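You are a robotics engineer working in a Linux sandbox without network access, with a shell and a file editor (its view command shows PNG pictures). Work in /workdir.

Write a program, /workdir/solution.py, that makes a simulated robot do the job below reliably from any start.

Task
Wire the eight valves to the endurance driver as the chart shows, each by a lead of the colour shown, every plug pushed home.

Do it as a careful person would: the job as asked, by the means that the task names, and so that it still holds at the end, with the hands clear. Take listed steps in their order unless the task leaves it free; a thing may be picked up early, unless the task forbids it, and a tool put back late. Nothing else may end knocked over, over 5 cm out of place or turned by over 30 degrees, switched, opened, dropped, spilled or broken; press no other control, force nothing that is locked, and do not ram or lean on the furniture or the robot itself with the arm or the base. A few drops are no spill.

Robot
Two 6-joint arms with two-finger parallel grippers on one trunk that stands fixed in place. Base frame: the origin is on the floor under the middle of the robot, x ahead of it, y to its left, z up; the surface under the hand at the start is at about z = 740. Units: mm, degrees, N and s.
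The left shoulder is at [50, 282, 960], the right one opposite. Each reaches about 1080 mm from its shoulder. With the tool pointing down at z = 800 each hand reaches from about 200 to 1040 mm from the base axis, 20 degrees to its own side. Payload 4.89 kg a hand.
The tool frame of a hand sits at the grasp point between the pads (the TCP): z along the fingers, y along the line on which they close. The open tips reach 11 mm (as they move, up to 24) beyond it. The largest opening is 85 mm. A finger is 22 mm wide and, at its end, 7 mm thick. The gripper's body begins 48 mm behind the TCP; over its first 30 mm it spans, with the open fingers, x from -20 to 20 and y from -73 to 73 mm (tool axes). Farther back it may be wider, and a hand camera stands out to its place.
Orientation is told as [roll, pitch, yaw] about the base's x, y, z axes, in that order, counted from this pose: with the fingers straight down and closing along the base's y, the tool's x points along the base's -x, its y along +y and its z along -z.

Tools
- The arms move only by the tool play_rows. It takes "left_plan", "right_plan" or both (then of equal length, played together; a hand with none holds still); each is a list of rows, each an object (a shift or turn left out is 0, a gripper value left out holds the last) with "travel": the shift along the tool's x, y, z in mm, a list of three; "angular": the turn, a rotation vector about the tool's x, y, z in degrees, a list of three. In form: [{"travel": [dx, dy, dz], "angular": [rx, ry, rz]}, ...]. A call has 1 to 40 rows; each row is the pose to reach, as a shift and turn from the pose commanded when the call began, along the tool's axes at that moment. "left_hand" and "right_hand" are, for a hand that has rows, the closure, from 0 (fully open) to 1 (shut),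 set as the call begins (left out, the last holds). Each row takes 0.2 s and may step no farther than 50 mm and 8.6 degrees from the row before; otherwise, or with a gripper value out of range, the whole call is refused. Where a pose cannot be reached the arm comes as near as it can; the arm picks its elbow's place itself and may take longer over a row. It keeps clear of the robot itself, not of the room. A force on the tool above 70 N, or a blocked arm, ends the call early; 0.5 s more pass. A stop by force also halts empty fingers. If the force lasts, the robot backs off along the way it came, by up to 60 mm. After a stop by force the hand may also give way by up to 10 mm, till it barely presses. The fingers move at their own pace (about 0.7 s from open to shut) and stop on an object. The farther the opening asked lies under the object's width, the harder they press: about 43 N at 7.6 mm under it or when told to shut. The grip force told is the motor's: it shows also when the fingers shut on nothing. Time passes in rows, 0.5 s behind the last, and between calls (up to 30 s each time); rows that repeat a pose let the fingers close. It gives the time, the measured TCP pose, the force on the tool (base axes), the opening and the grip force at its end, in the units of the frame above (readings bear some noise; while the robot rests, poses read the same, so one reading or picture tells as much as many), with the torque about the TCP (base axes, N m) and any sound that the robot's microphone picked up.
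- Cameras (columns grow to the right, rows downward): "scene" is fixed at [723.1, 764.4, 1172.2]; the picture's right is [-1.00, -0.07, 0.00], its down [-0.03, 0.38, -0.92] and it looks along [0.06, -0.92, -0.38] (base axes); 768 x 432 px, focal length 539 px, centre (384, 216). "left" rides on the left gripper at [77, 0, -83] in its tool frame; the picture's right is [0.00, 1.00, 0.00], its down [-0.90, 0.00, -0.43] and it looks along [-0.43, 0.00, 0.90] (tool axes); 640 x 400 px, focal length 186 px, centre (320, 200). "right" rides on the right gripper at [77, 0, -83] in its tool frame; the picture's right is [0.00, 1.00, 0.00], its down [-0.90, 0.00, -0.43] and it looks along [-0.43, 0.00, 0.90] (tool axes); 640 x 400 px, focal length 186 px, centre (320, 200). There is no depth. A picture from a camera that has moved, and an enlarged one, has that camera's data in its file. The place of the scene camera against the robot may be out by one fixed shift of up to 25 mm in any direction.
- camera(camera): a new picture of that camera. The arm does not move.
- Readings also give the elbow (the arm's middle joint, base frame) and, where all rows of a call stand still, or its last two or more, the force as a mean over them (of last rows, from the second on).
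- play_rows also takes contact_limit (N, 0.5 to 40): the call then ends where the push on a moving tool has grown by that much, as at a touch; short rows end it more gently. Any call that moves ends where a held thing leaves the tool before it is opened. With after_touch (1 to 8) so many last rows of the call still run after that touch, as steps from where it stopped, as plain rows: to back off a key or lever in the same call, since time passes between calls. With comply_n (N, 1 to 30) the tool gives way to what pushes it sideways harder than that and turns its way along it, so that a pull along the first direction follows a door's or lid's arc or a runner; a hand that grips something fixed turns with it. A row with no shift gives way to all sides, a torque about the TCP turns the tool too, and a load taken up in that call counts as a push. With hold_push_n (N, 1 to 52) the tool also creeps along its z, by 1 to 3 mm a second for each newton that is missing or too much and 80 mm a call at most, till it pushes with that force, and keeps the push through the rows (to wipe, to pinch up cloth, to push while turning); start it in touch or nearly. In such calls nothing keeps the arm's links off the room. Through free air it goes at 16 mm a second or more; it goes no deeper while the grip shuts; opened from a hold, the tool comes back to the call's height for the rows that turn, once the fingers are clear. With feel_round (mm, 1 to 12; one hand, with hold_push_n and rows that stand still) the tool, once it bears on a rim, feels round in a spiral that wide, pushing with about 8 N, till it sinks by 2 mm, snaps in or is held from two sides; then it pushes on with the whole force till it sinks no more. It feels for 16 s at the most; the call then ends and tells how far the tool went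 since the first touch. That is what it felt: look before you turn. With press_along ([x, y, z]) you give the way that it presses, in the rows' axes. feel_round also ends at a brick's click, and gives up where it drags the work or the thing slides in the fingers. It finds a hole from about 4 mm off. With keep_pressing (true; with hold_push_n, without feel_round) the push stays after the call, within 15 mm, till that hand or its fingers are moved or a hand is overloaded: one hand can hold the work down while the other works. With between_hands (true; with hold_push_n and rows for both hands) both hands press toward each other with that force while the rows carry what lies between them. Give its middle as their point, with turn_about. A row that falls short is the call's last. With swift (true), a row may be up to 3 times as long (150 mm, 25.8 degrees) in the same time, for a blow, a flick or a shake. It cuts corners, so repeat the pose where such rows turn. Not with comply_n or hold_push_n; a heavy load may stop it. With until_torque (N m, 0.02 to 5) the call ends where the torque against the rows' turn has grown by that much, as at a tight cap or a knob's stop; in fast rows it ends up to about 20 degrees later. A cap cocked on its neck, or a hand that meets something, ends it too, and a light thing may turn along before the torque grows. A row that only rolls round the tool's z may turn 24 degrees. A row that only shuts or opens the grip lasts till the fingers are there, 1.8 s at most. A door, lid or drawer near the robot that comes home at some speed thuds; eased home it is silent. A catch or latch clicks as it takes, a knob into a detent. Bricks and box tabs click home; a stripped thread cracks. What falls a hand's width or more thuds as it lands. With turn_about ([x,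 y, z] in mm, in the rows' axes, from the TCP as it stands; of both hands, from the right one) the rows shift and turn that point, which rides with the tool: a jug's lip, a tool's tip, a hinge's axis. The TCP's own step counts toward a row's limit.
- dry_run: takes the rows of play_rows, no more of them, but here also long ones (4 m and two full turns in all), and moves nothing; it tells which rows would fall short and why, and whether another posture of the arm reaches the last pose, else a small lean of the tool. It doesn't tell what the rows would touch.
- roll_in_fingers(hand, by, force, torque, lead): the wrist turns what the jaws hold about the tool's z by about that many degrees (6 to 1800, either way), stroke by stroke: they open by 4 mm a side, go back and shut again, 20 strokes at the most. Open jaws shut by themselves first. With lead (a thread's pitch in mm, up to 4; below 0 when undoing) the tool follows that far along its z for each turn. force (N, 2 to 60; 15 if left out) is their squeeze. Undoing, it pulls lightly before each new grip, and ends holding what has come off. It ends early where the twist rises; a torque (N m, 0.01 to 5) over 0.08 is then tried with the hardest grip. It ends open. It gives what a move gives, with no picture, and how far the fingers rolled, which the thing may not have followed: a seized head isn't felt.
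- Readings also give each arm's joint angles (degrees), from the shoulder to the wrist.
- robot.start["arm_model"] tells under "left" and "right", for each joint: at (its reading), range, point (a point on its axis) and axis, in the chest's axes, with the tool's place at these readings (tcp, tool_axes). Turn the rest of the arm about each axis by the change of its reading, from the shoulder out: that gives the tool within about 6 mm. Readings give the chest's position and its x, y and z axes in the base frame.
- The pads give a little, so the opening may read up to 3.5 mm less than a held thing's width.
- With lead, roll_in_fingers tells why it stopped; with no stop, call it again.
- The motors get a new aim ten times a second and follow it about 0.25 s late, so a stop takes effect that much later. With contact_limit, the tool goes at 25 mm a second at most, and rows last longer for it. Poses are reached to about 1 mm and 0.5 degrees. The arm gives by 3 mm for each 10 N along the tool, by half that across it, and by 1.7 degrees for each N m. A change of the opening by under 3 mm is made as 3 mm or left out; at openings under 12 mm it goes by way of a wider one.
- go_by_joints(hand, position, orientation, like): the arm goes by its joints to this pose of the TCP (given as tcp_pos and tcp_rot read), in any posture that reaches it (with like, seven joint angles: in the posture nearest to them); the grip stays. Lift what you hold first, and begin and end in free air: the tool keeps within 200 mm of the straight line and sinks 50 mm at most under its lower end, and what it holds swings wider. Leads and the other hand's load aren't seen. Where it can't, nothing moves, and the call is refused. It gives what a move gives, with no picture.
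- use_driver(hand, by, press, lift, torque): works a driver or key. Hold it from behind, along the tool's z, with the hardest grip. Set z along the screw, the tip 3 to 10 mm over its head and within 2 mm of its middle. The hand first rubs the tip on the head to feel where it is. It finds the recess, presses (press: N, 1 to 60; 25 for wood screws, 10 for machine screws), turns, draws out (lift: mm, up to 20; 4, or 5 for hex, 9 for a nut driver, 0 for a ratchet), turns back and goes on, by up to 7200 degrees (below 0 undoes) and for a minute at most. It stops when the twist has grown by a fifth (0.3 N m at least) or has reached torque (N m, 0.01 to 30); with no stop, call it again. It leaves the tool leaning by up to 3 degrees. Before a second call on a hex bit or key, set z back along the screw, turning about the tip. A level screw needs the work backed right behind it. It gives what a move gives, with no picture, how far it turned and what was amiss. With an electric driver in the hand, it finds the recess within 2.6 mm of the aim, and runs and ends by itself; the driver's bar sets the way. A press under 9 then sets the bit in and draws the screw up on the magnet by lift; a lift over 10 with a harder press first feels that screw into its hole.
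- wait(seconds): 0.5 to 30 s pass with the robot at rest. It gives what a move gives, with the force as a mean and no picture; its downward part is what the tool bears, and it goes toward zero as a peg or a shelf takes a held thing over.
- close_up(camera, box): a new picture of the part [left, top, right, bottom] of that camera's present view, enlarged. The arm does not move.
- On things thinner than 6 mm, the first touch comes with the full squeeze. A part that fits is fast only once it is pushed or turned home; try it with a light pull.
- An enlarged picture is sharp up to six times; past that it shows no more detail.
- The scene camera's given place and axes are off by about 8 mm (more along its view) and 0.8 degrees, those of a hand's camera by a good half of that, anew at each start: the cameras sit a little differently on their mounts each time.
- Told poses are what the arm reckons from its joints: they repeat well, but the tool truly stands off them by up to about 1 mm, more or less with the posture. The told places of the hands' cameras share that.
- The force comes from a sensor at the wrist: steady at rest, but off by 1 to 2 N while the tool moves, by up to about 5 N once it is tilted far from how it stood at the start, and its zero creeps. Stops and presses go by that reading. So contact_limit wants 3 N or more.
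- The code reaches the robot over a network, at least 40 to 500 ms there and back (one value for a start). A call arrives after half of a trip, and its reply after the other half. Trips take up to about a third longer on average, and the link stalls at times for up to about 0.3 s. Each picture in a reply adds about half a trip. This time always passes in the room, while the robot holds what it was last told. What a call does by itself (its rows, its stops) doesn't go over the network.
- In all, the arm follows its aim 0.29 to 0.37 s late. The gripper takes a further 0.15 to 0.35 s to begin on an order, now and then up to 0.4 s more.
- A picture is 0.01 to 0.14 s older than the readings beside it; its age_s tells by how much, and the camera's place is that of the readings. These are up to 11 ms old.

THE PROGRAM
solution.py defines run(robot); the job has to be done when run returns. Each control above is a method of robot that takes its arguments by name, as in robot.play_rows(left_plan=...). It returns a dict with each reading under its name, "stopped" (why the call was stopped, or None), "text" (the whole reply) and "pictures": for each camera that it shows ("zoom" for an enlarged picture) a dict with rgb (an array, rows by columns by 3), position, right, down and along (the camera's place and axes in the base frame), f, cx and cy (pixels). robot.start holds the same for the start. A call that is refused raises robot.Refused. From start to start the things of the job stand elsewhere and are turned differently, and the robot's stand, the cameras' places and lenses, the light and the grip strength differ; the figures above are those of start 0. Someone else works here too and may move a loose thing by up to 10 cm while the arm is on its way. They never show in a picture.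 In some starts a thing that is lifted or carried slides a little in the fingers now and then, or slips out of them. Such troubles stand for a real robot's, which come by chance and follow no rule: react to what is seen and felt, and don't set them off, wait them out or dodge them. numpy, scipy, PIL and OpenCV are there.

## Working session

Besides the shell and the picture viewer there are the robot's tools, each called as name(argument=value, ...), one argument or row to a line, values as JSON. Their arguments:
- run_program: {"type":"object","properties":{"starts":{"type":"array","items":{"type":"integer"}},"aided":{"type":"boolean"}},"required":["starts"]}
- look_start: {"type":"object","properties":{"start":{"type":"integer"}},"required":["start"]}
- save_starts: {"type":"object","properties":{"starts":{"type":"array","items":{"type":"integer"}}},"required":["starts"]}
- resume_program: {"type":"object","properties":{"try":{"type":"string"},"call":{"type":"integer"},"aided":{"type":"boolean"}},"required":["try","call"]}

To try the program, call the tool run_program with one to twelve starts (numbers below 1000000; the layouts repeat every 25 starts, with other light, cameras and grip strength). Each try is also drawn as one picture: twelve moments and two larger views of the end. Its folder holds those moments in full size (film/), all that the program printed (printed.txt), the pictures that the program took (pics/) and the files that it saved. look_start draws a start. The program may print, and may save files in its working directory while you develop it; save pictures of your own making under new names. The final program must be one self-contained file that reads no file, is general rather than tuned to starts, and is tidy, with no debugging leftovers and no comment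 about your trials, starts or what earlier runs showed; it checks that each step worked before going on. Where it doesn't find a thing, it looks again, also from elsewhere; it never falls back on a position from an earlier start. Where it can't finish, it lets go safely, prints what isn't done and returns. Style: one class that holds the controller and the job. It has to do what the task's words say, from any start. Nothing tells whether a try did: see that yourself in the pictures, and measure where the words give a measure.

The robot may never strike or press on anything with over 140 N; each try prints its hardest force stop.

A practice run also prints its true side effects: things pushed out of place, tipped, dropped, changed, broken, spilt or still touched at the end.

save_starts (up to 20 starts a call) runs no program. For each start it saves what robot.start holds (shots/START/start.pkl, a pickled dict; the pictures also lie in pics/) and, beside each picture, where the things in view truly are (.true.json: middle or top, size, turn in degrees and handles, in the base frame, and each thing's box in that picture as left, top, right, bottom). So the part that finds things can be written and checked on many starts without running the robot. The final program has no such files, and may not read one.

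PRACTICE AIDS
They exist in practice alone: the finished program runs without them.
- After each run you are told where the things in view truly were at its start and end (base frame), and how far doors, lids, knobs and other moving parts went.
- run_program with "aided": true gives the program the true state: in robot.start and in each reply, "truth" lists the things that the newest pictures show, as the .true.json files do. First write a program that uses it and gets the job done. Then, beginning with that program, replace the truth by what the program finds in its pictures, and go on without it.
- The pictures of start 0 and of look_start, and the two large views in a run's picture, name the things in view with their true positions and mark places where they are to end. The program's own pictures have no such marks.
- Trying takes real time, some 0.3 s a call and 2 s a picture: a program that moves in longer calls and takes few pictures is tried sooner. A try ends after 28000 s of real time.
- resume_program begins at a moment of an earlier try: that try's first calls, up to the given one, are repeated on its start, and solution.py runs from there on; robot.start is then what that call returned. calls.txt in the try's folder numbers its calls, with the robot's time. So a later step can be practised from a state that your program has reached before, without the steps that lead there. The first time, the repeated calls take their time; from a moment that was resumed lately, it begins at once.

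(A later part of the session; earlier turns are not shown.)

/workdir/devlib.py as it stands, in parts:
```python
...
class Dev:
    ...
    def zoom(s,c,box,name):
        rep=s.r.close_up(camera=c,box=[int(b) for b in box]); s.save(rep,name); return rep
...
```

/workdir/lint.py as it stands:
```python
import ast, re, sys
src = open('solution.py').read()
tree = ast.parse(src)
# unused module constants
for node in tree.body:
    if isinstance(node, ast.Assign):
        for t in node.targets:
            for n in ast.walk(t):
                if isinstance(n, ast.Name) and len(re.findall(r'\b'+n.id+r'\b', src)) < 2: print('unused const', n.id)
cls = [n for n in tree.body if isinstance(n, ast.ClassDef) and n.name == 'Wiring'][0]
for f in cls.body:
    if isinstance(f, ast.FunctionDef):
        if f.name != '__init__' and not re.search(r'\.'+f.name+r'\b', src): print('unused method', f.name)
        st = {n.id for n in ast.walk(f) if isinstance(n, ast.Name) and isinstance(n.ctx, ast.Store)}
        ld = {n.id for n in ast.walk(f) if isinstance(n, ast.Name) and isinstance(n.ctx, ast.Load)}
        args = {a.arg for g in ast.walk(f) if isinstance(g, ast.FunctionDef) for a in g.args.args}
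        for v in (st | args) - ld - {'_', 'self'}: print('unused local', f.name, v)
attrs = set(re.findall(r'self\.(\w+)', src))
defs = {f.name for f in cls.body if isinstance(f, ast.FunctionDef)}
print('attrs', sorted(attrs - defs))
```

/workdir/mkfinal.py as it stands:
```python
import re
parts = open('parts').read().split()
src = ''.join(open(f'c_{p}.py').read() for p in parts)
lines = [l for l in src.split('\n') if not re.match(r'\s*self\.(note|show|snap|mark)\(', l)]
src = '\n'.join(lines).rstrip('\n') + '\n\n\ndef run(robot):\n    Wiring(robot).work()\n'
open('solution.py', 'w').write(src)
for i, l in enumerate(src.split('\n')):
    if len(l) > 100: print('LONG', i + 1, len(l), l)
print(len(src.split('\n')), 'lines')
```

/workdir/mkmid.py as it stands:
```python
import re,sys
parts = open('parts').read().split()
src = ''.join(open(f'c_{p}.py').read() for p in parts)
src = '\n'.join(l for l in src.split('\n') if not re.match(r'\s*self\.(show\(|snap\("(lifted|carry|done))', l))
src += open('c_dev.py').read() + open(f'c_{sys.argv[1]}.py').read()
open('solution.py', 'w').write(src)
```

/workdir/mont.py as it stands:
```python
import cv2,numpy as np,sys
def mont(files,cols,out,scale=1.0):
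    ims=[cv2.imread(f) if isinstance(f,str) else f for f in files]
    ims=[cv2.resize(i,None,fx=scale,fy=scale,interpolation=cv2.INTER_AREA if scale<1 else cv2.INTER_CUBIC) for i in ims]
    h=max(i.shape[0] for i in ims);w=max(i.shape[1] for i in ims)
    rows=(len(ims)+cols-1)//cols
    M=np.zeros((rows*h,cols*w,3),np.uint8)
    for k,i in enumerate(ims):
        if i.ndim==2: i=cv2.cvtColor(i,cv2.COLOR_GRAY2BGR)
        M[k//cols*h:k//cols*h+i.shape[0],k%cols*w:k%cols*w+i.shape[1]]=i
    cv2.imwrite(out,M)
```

View /workdir/v/a.png

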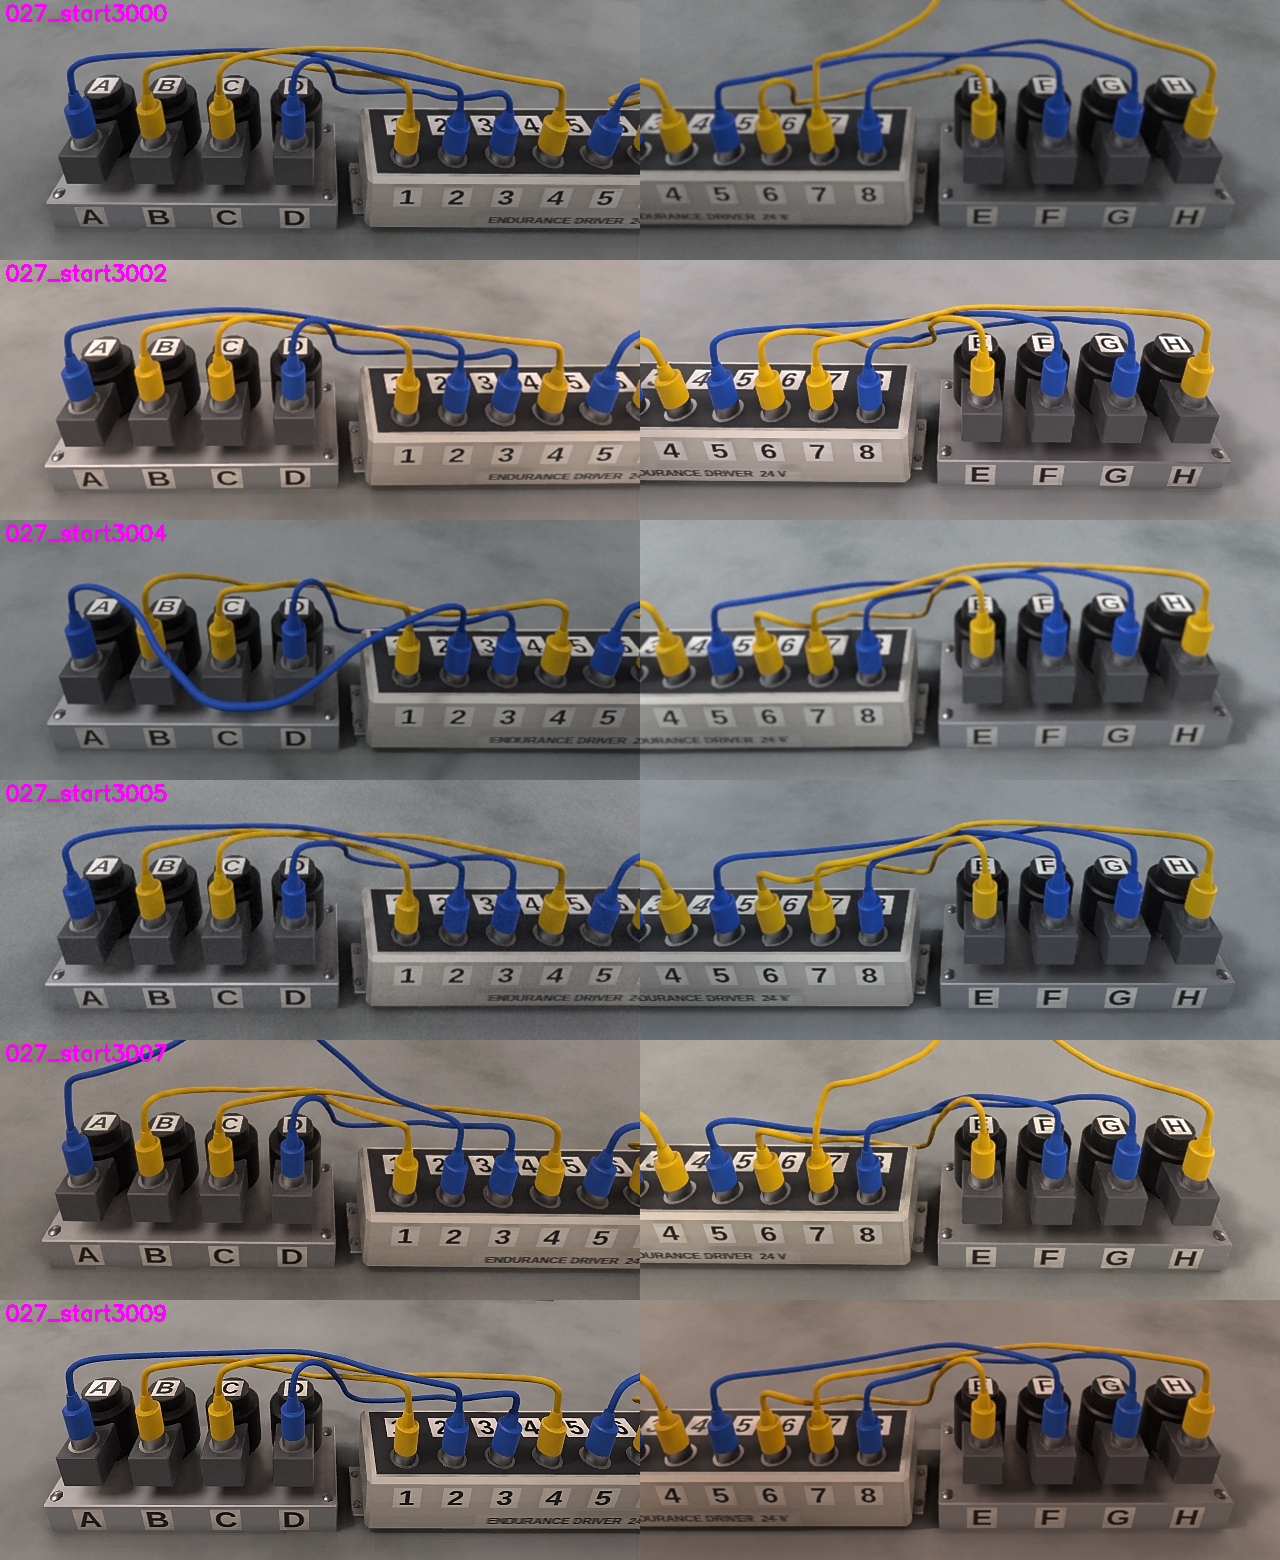

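View /workdir/v/b.png

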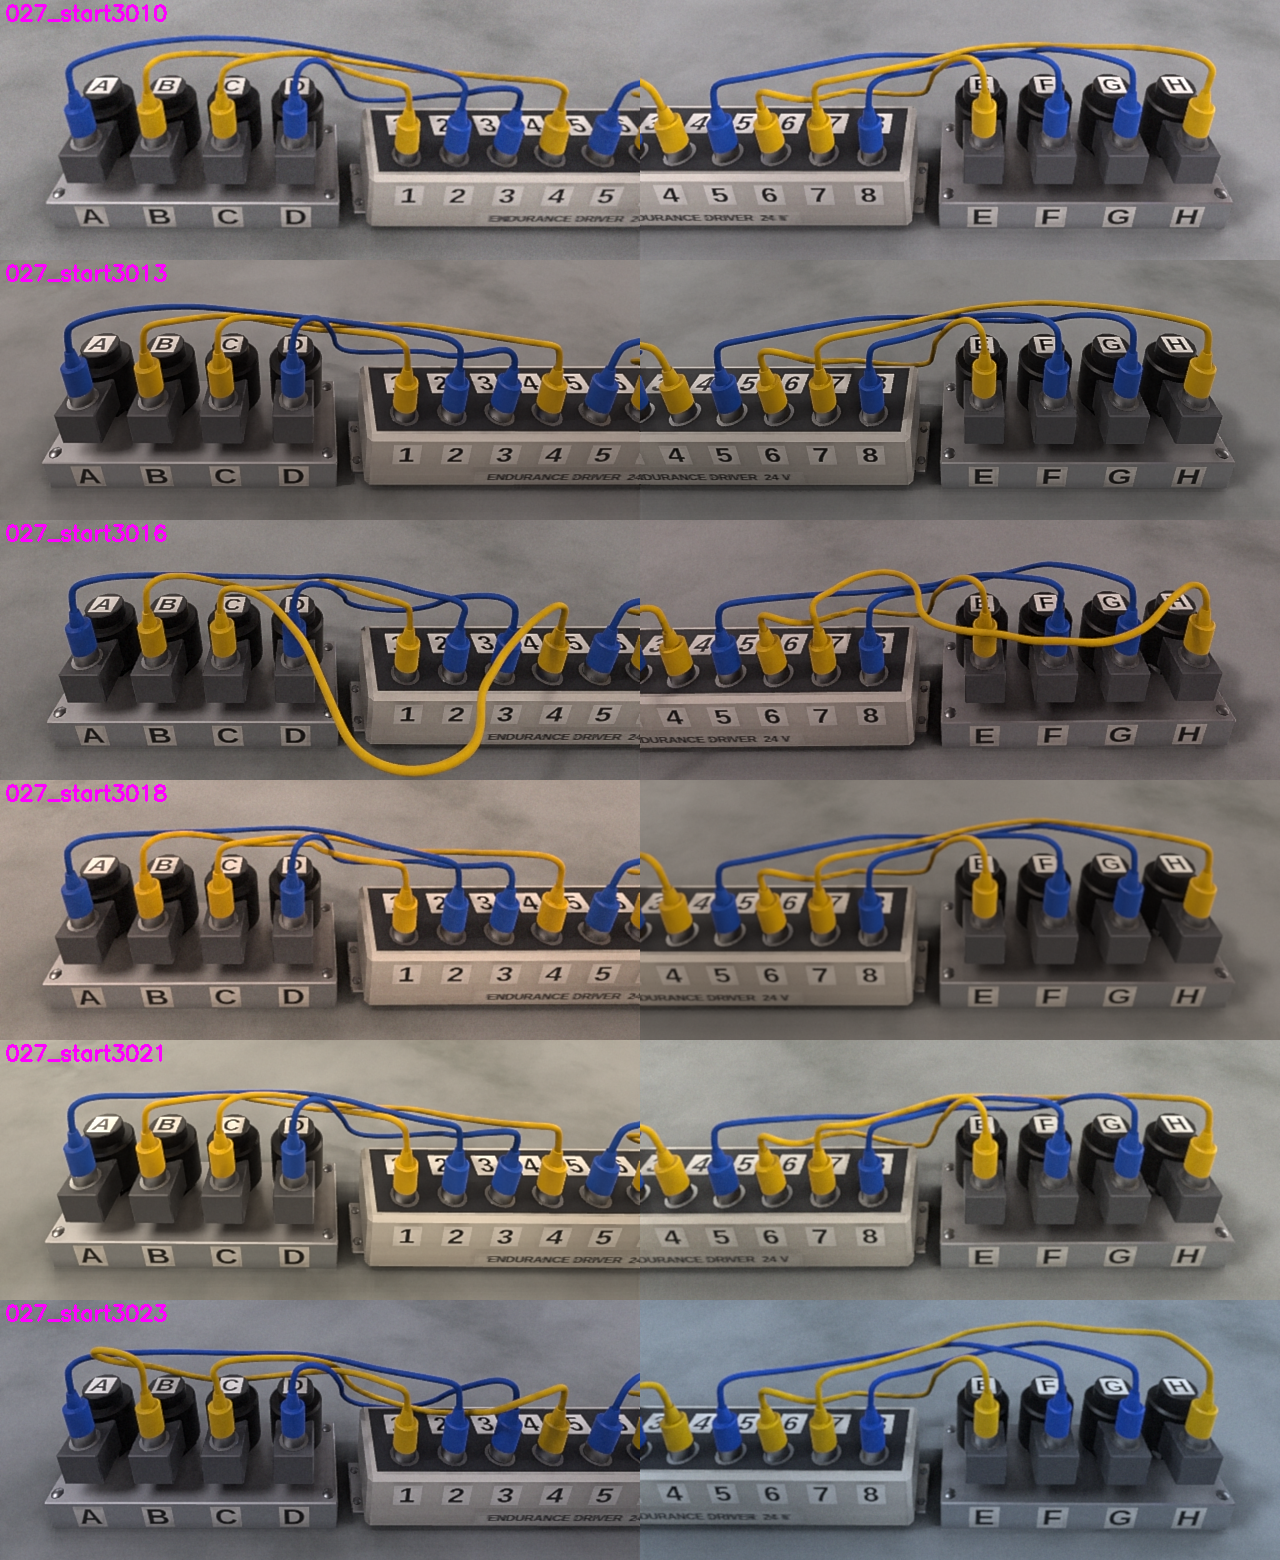

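```bash
cd /workdir && for s in 3007 3013 3018; do echo == $s; grep -B6 -A4 "slipped" runs/027_start$s/log.txt | cut -c1-190; done; echo; grep -B6 -A1 "sits badly" runs/027_start3016/log.txt runs/027_start3004/log.txt -h | cut -c1-190; grep -B2 -A4 -E "no longer|finger landed" runs/027_start3007/log.txt runs/027_start3023/log.txt -h | cut -c1-250
```

```text
== 3007
[384 c213 s0] STEP (11, 14, 'blue') held [] ready [] plugged [1, 3, 4, 6, 9, 12]
[387 c216 s0] survey left cost 7.4 along 0 at [842.6  130.08 745.82] hd 4 pitch -10 room [32.52 26.75] bend -87 open 26.0 blue [842.6  130.08 745.82] [0.99 0.07 0.08] tip [812.08 127.97 743.
[392 c218 s0] hover left cost 22.7 along 0 at [841.86 130.58 747.35] hd 1 pitch -10 room [32.52 27.74] bend 3 open 26.0 blue [841.86 130.58 747.35] [ 1.    0.02 -0.03] tip [811.18 129.85 748
[396 c220 s0] down [ 0.17 -0.08  0.01] None
[397 c221 s0] width 14.0
[400 c222 s0] SOUND ['heard: thud']
[400 c222 s0] TROUBLE Trouble('the lead slipped out of the fingers') [0.0, 0.0]
[403 c224 s0] regroup [0.0, 0.0] []
[407 c226 s0] STEP (11, 14, 'blue') held [] ready [] plugged [1, 3, 4, 6, 9, 12]
[409 c229 s0] survey left cost 8.9 along 0 at [836.85 139.55 746.22] hd 8 pitch -15 room [32.52 17.57] bend -86 open 25.5 blue [836.85 139.55 746.22] [0.99 0.14 0.07] tip [806.54 135.22 743.
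[414 c231 s0] hover left cost 24.1 along 0 at [836.68 140.22 746.66] hd 6 pitch -15 room [32.52 18.62] bend 2 open 26.0 blue [836.68 140.22 746.66] [ 0.99  0.11 -0.01] tip [806.15 136.98 747
== 3013
[665 c331 s0] hanging yellow [ 861.18   -6.53 1047.37] [ 0.35 -0.23  0.91] tip [ 850.39    0.47 1019.5 ] s0.97 f0.95
[665 c332 s0] hanging yellow [ 861.26   -6.45 1047.35] [ 0.36 -0.22  0.91] tip [ 850.26    0.44 1019.53] s0.97 f0.95
[665 c333 s0] hanging yellow [ 861.28   -6.46 1047.41] [ 0.35 -0.23  0.91] tip [ 850.44    0.49 1019.54] s0.97 f0.95
[669 c335 s0] hanging yellow [ 860.19   -7.21 1047.51] [ 0.35 -0.23  0.91] tip [ 849.58   -0.14 1019.58] s1.00 f0.97
[671 c337 s0] held right yellow [ 5.7   0.07 15.93] [-0.82  0.   -0.58] tip [30.73  0.06 33.7 ] s0.94 f0.99 width 14.8
[671 c337 s0] STEP (7, 2, 'yellow') held ['left', 'right'] ready ['left', 'right'] plugged [1, 3, 4, 6, 9, 11, 12, 14]
[678 c338 s0] TROUBLE Trouble('the lead slipped out of the fingers') [13.9, 0.0]
[683 c341 s0] regroup [13.9, 0.0] ['left']
[685 c342 s0] STEP (7, 2, 'yellow') held ['left'] ready ['left'] plugged [1, 3, 4, 6, 9, 11, 12, 14]
[691 c345 s0] hanging yellow [ 910.23    8.23 1047.58] [ 0.26 -0.17  0.95] tip [ 902.32   13.56 1018.4 ] s0.92 f0.95
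[691 c346 s0] hanging None
== 3018
[910 c451 s0] hanging yellow [ 860.1    -5.07 1044.91] [ 0.32 -0.19  0.93] tip [ 850.36    0.86 1016.41] s1.00 f0.98
[910 c452 s0] hanging yellow [ 859.92   -5.13 1044.93] [ 0.32 -0.19  0.93] tip [ 850.18    0.78 1016.43] s1.00 f0.98
[910 c453 s0] hanging yellow [ 860.16   -5.   1044.85] [ 0.33 -0.19  0.93] tip [ 850.16    0.78 1016.41] s1.00 f0.99
[914 c455 s0] hanging yellow [ 858.22   -5.95 1045.65] [ 0.3  -0.21  0.93] tip [ 849.1     0.38 1017.03] s1.00 f0.90
[916 c457 s0] held right yellow [ 6.34  0.13 13.79] [-0.8  -0.01 -0.6 ] tip [31.    0.47 32.07] s1.00 f0.92 width 14.8
[916 c457 s0] STEP (10, 15, 'yellow') held ['left', 'right'] ready ['left', 'right'] plugged [1, 2, 3, 4, 6, 7, 8, 9, 11, 12, 13, 14]
[920 c458 s0] TROUBLE Trouble('the lead slipped out of the fingers') [14.0, 0.0]
[925 c461 s0] regroup [14.0, 0.0] ['left']
[927 c462 s0] STEP (10, 15, 'yellow') held ['left'] ready ['left'] plugged [1, 2, 3, 4, 6, 7, 8, 9, 11, 12, 13, 14]
[932 c465 s0] hanging yellow [ 859.95  -12.93 1044.66] [ 0.31 -0.17  0.93] tip [ 850.31   -7.82 1015.97] s1.00 f0.90
[932 c466 s0] hanging yellow [ 850.85   -4.13 1043.94] [ 0.33 -0.21  0.92] tip [ 840.85    2.22 1015.62] s0.99 f0.93

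[1045 c534 s0] hanging yellow [ 877.08   11.64 1067.92] [0.24 0.05 0.97] tip [ 869.63   10.25 1038.17] s1.00 f0.92
[1045 c535 s0] hanging yellow [ 876.97   11.56 1067.93] [0.24 0.04 0.97] tip [ 869.68   10.28 1038.14] s1.00 f0.95
[1045 c536 s0] hanging yellow [ 877.03   11.62 1067.9 ] [0.24 0.04 0.97] tip [ 869.73   10.31 1038.11] s1.00 f0.95
[1048 c538 s0] hanging yellow [ 879.54   14.56 1065.94] [0.27 0.07 0.96] tip [ 871.23   12.5  1036.46] s0.98 f0.91
[1052 c541 s0] held right yellow [-7.74 -0.1  24.63] [-0.78  0.03 -0.62] tip [16.3  -0.94 43.71] s0.71 f0.97 width 14.5
[1052 c542 s0] held right yellow [-7.83 -0.08 24.8 ] [-0.78  0.03 -0.62] tip [16.25 -0.95 43.83] s0.86 f0.95 width 14.5
[1052 c542 s0] TROUBLE Trouble('the plug sits badly in the fingers') [14.8, 14.5]
[1059 c545 s0] regroup [14.8, 14.5] ['left', 'right']
--
[1070 c554 s0] hanging yellow [ 877.88   12.61 1068.44] [0.23 0.04 0.97] tip [ 870.71   11.3  1038.62] s1.00 f0.91
[1070 c555 s0] hanging yellow [ 878.05   12.74 1068.39] [0.24 0.05 0.97] tip [ 870.54   11.27 1038.66] s1.00 f0.94
[1070 c556 s0] hanging yellow [ 878.11   12.75 1068.41] [0.24 0.05 0.97] tip [ 870.61   11.32 1038.67] s1.00 f0.94
[1074 c558 s0] hanging yellow [ 880.06   16.74 1066.39] [0.28 0.08 0.96] tip [ 871.61   14.42 1036.96] s0.96 f0.94
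[1077 c561 s0] held right yellow [-7.58  0.04 25.09] [-0.78  0.   -0.63] tip [16.34 -0.06 44.33] s0.71 f0.99 width 14.5
[1077 c562 s0] held right yellow [-7.77  0.05 25.42] [-0.78  0.   -0.62] tip [16.24 -0.05 44.56] s0.90 f0.97 width 14.5
[1077 c562 s0] TROUBLE Trouble('the plug sits badly in the fingers') [14.8, 14.5]
[1084 c565 s0] regroup [14.8, 14.5] ['left', 'right']
--
[862 c467 s0] STEP (7, 2, 'yellow') held ['right', 'left'] ready ['right', 'left'] plugged [0, 1, 3, 4, 5, 6, 8, 9, 11, 12, 13, 14]
[874 c468 s0] feel True [np.True_, np.True_] [([ 0.9, -0.3, -0.7]), ([-0.8,  0.5, -1.7])]
[874 c469 s0] held left yellow [ 5.63 -0.78 15.03] [-0.83  0.   -0.56] tip [31.06 -0.88 32.23] s0.88 f0.99 width 14.8
[874 c470 s0] held right yellow [ 5.27  0.53 15.96] [-0.81  0.   -0.59] tip [30.    0.49 34.16] s0.00 f0.99 width 14.4
[881 c473 s0] held left yellow [ 5.19 -0.58 15.89] [-0.93  0.01 -0.37] tip [33.7  -0.77 27.3 ] s0.89 f0.68 width 14.4
[881 c474 s0] held left yellow [ 4.96 -0.88 16.17] [-0.95 -0.01 -0.33] tip [34.   -0.69 26.15] s0.92 f0.73 width 14.4
[881 c474 s0] TROUBLE Trouble('the plug sits badly in the fingers') [14.4, 14.4]
[886 c477 s0] regroup [14.4, 14.4] ['right', 'left']
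[792 c430 s0] STEP (5, 0, 'blue') held [] ready [] plugged [1, 2, 3, 4, 6, 7, 8, 9, 11, 12, 13, 14]
[794 c433 s0] survey left cost 25.5 along 38.4 at [854.53 216.88 745.84] hd -14 pitch 0 room [37.9 37.9] bend -80 open 15.2 yellow [819.55 225.15 746.7 ] [ 0.87 -0.15  0.47] tip [792.84 229.73 732.29] s0.81 f0.61
[798 c435 s0] TROUBLE Trouble('the lead is no longer there') [60.0, 0.0]
[801 c436 s0] regroup [60.0, 0.0] []
[805 c438 s0] STEP (5, 0, 'blue') held [] ready [] plugged [1, 2, 3, 4, 6, 7, 8, 9, 11, 12, 13, 14]
[807 c441 s0] survey left cost 29.4 along 56.4 at [872.62 213.09 743.84] hd -11 pitch 0 room [37.9 37.9] bend -84 open 15.2 yellow [819.67 225.13 747.54] [ 0.89 -0.16  0.43] tip [792.46 229.98 734.19] s0.82 f0.57
[811 c443 s0] hover left cost 39.7 along 47.4 at [866.61 214.72 744.84] hd -11 pitch 0 room [37.9 37.9] bend 3 open 15.2 yellow [820.4  225.27 747.79] [ 0.97 -0.24  0.01] tip [790.58 232.56 747.46] s1.00 f0.79
--
[962 c527 s0] hover left cost 69.9 along -7 at [858.66 320.01 747.05] hd 24 pitch 0 room [ 4.96 32.52] bend -0 open 22.0 blue [865.03 322.91 747.05] [ 0.91  0.41 -0.02] tip [837.1  310.19 747.75] s0.99 f0.77
[967 c529 s0] down [-0.13 -0.03  8.16] stopped in row 9 (left hand): the force on the tool changed by as much as was asked; the commanded pose now lies on the row's line, as far along as the tool got
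[967 c529 s0] TROUBLE Trouble('a finger landed on something') [22.0, 0.0]
[969 c530 s0] regroup [22.0, 0.0] []
[973 c532 s0] STEP (5, 0, 'blue') held [] ready [] plugged [1, 2, 3, 4, 6, 7, 8, 9, 10, 11, 12, 13, 14, 15]
[975 c535 s0] survey left cost 53.5 along 38.4 at [899.53 338.43 745.84] hd 22 pitch 0 room [11.15 37.9 ] bend -16 open 11.5 blue [864.19 323.46 746.25] [ 0.91  0.42 -0.01] tip [836.27 310.68 746.55] s0.96 f0.75
[978 c537 s0] hover left cost 54.3 along 38.4 at [900.33 338.5  745.84] hd 21 pitch 0 room [11.54 37.9 ] bend -2 open 11.7 blue [864.98 323.53 747.47] [ 0.91  0.41 -0.  ] tip [837.04 310.81 747.61] s1.00 f0.77
--
[880 c502 s0] STEP (10, 15, 'yellow') held [] ready [] plugged [0, 1, 2, 3, 4, 5, 6, 7, 8, 9, 11, 12, 13, 14]
[882 c505 s0] survey right cost 24.8 along 38.4 at [ 849.97 -101.38  745.93] hd 21 pitch 0 room [37.9 37.9] bend 77 open 15.2 yellow [ 812.66 -109.69  747.44] [0.98 0.15 0.09] tip [ 782.45 -114.39  744.69] s0.90 f0.63
[886 c507 s0] TROUBLE Trouble('the lead is no longer there') [0.0, 60.5]
[888 c508 s0] regroup [0.0, 60.5] []
[892 c510 s0] STEP (10, 15, 'yellow') held [] ready [] plugged [0, 1, 2, 3, 4, 5, 6, 7, 8, 9, 11, 12, 13, 14]
[894 c513 s0] survey right cost 30.2 along 56.4 at [866.28 -93.7  743.93] hd 30 pitch 0 room [37.9 37.9] bend 77 open 15.2 yellow [ 812.85 -109.84  747.39] [0.98 0.15 0.11] tip [ 782.66 -114.39  744.13] s0.93 f0.58
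[898 c515 s0] hover right cost 41.3 along 56.4 at [865.95 -93.6  743.93] hd 29 pitch 0 room [37.9 37.9] bend 19 open 15.2 yellow [ 812.66 -109.91  747.73] [0.97 0.18 0.17] tip [ 782.9  -115.31  742.45] s0.93 f0.57
```

```bash
cd /workdir && sed -n '/c516 s0/,/c585 s0/p' runs/027_start3016/log.txt | cut -c1-170 | tail -42; python - <<'E'
import glob,re,cv2
from mont import mont
d='runs/027_start3016'
fs=sorted(glob.glob(d+'/pics/*zoom.png'),key=lambda f:int(f.split('/')[-1].split('_')[0]))
calls=[int(l.split()[0]) for l in open(d+'/calls.txt') if 'close_up' in l]
print(len(fs),len(calls))
m=dict(zip(calls,fs))
mont([m[c] for c in (532,536,538,541,556,558,561,max(c for c in calls if c<580))if c in m],4,'v/a.png',0.7)
E
```

```text
237 237
```

View /workdir/v/a.png

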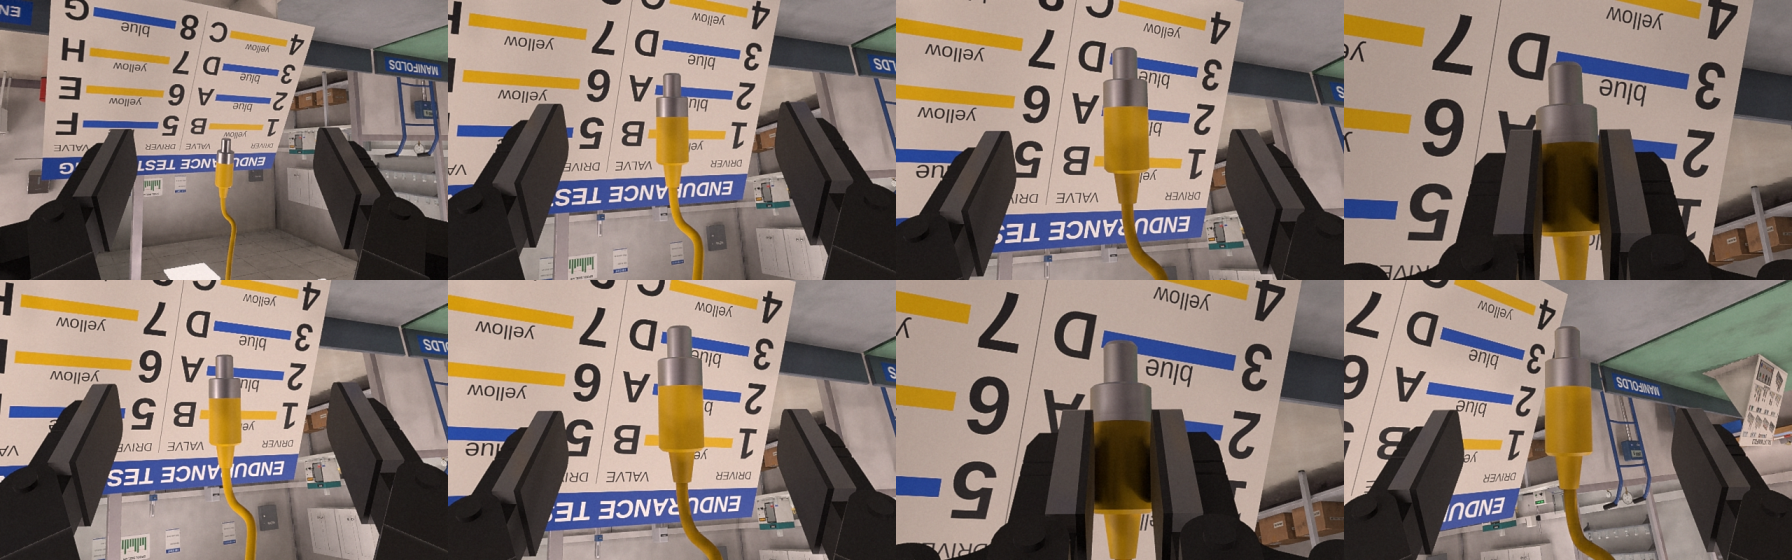

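```bash
cd /workdir && python mkfinal.py && cp solution.py final_v8.py && python lint.py; python mkmid.py exp2 && python -c "import solution"
```

```text
1318 lines
attrs ['aim', 'held', 'inspected', 'links', 'missed', 'mount', 'mount_error', 'plugged', 'rig', 'robot', 'setbacks', 'sockets', 'start', 'state', 'table', 'wired']
```

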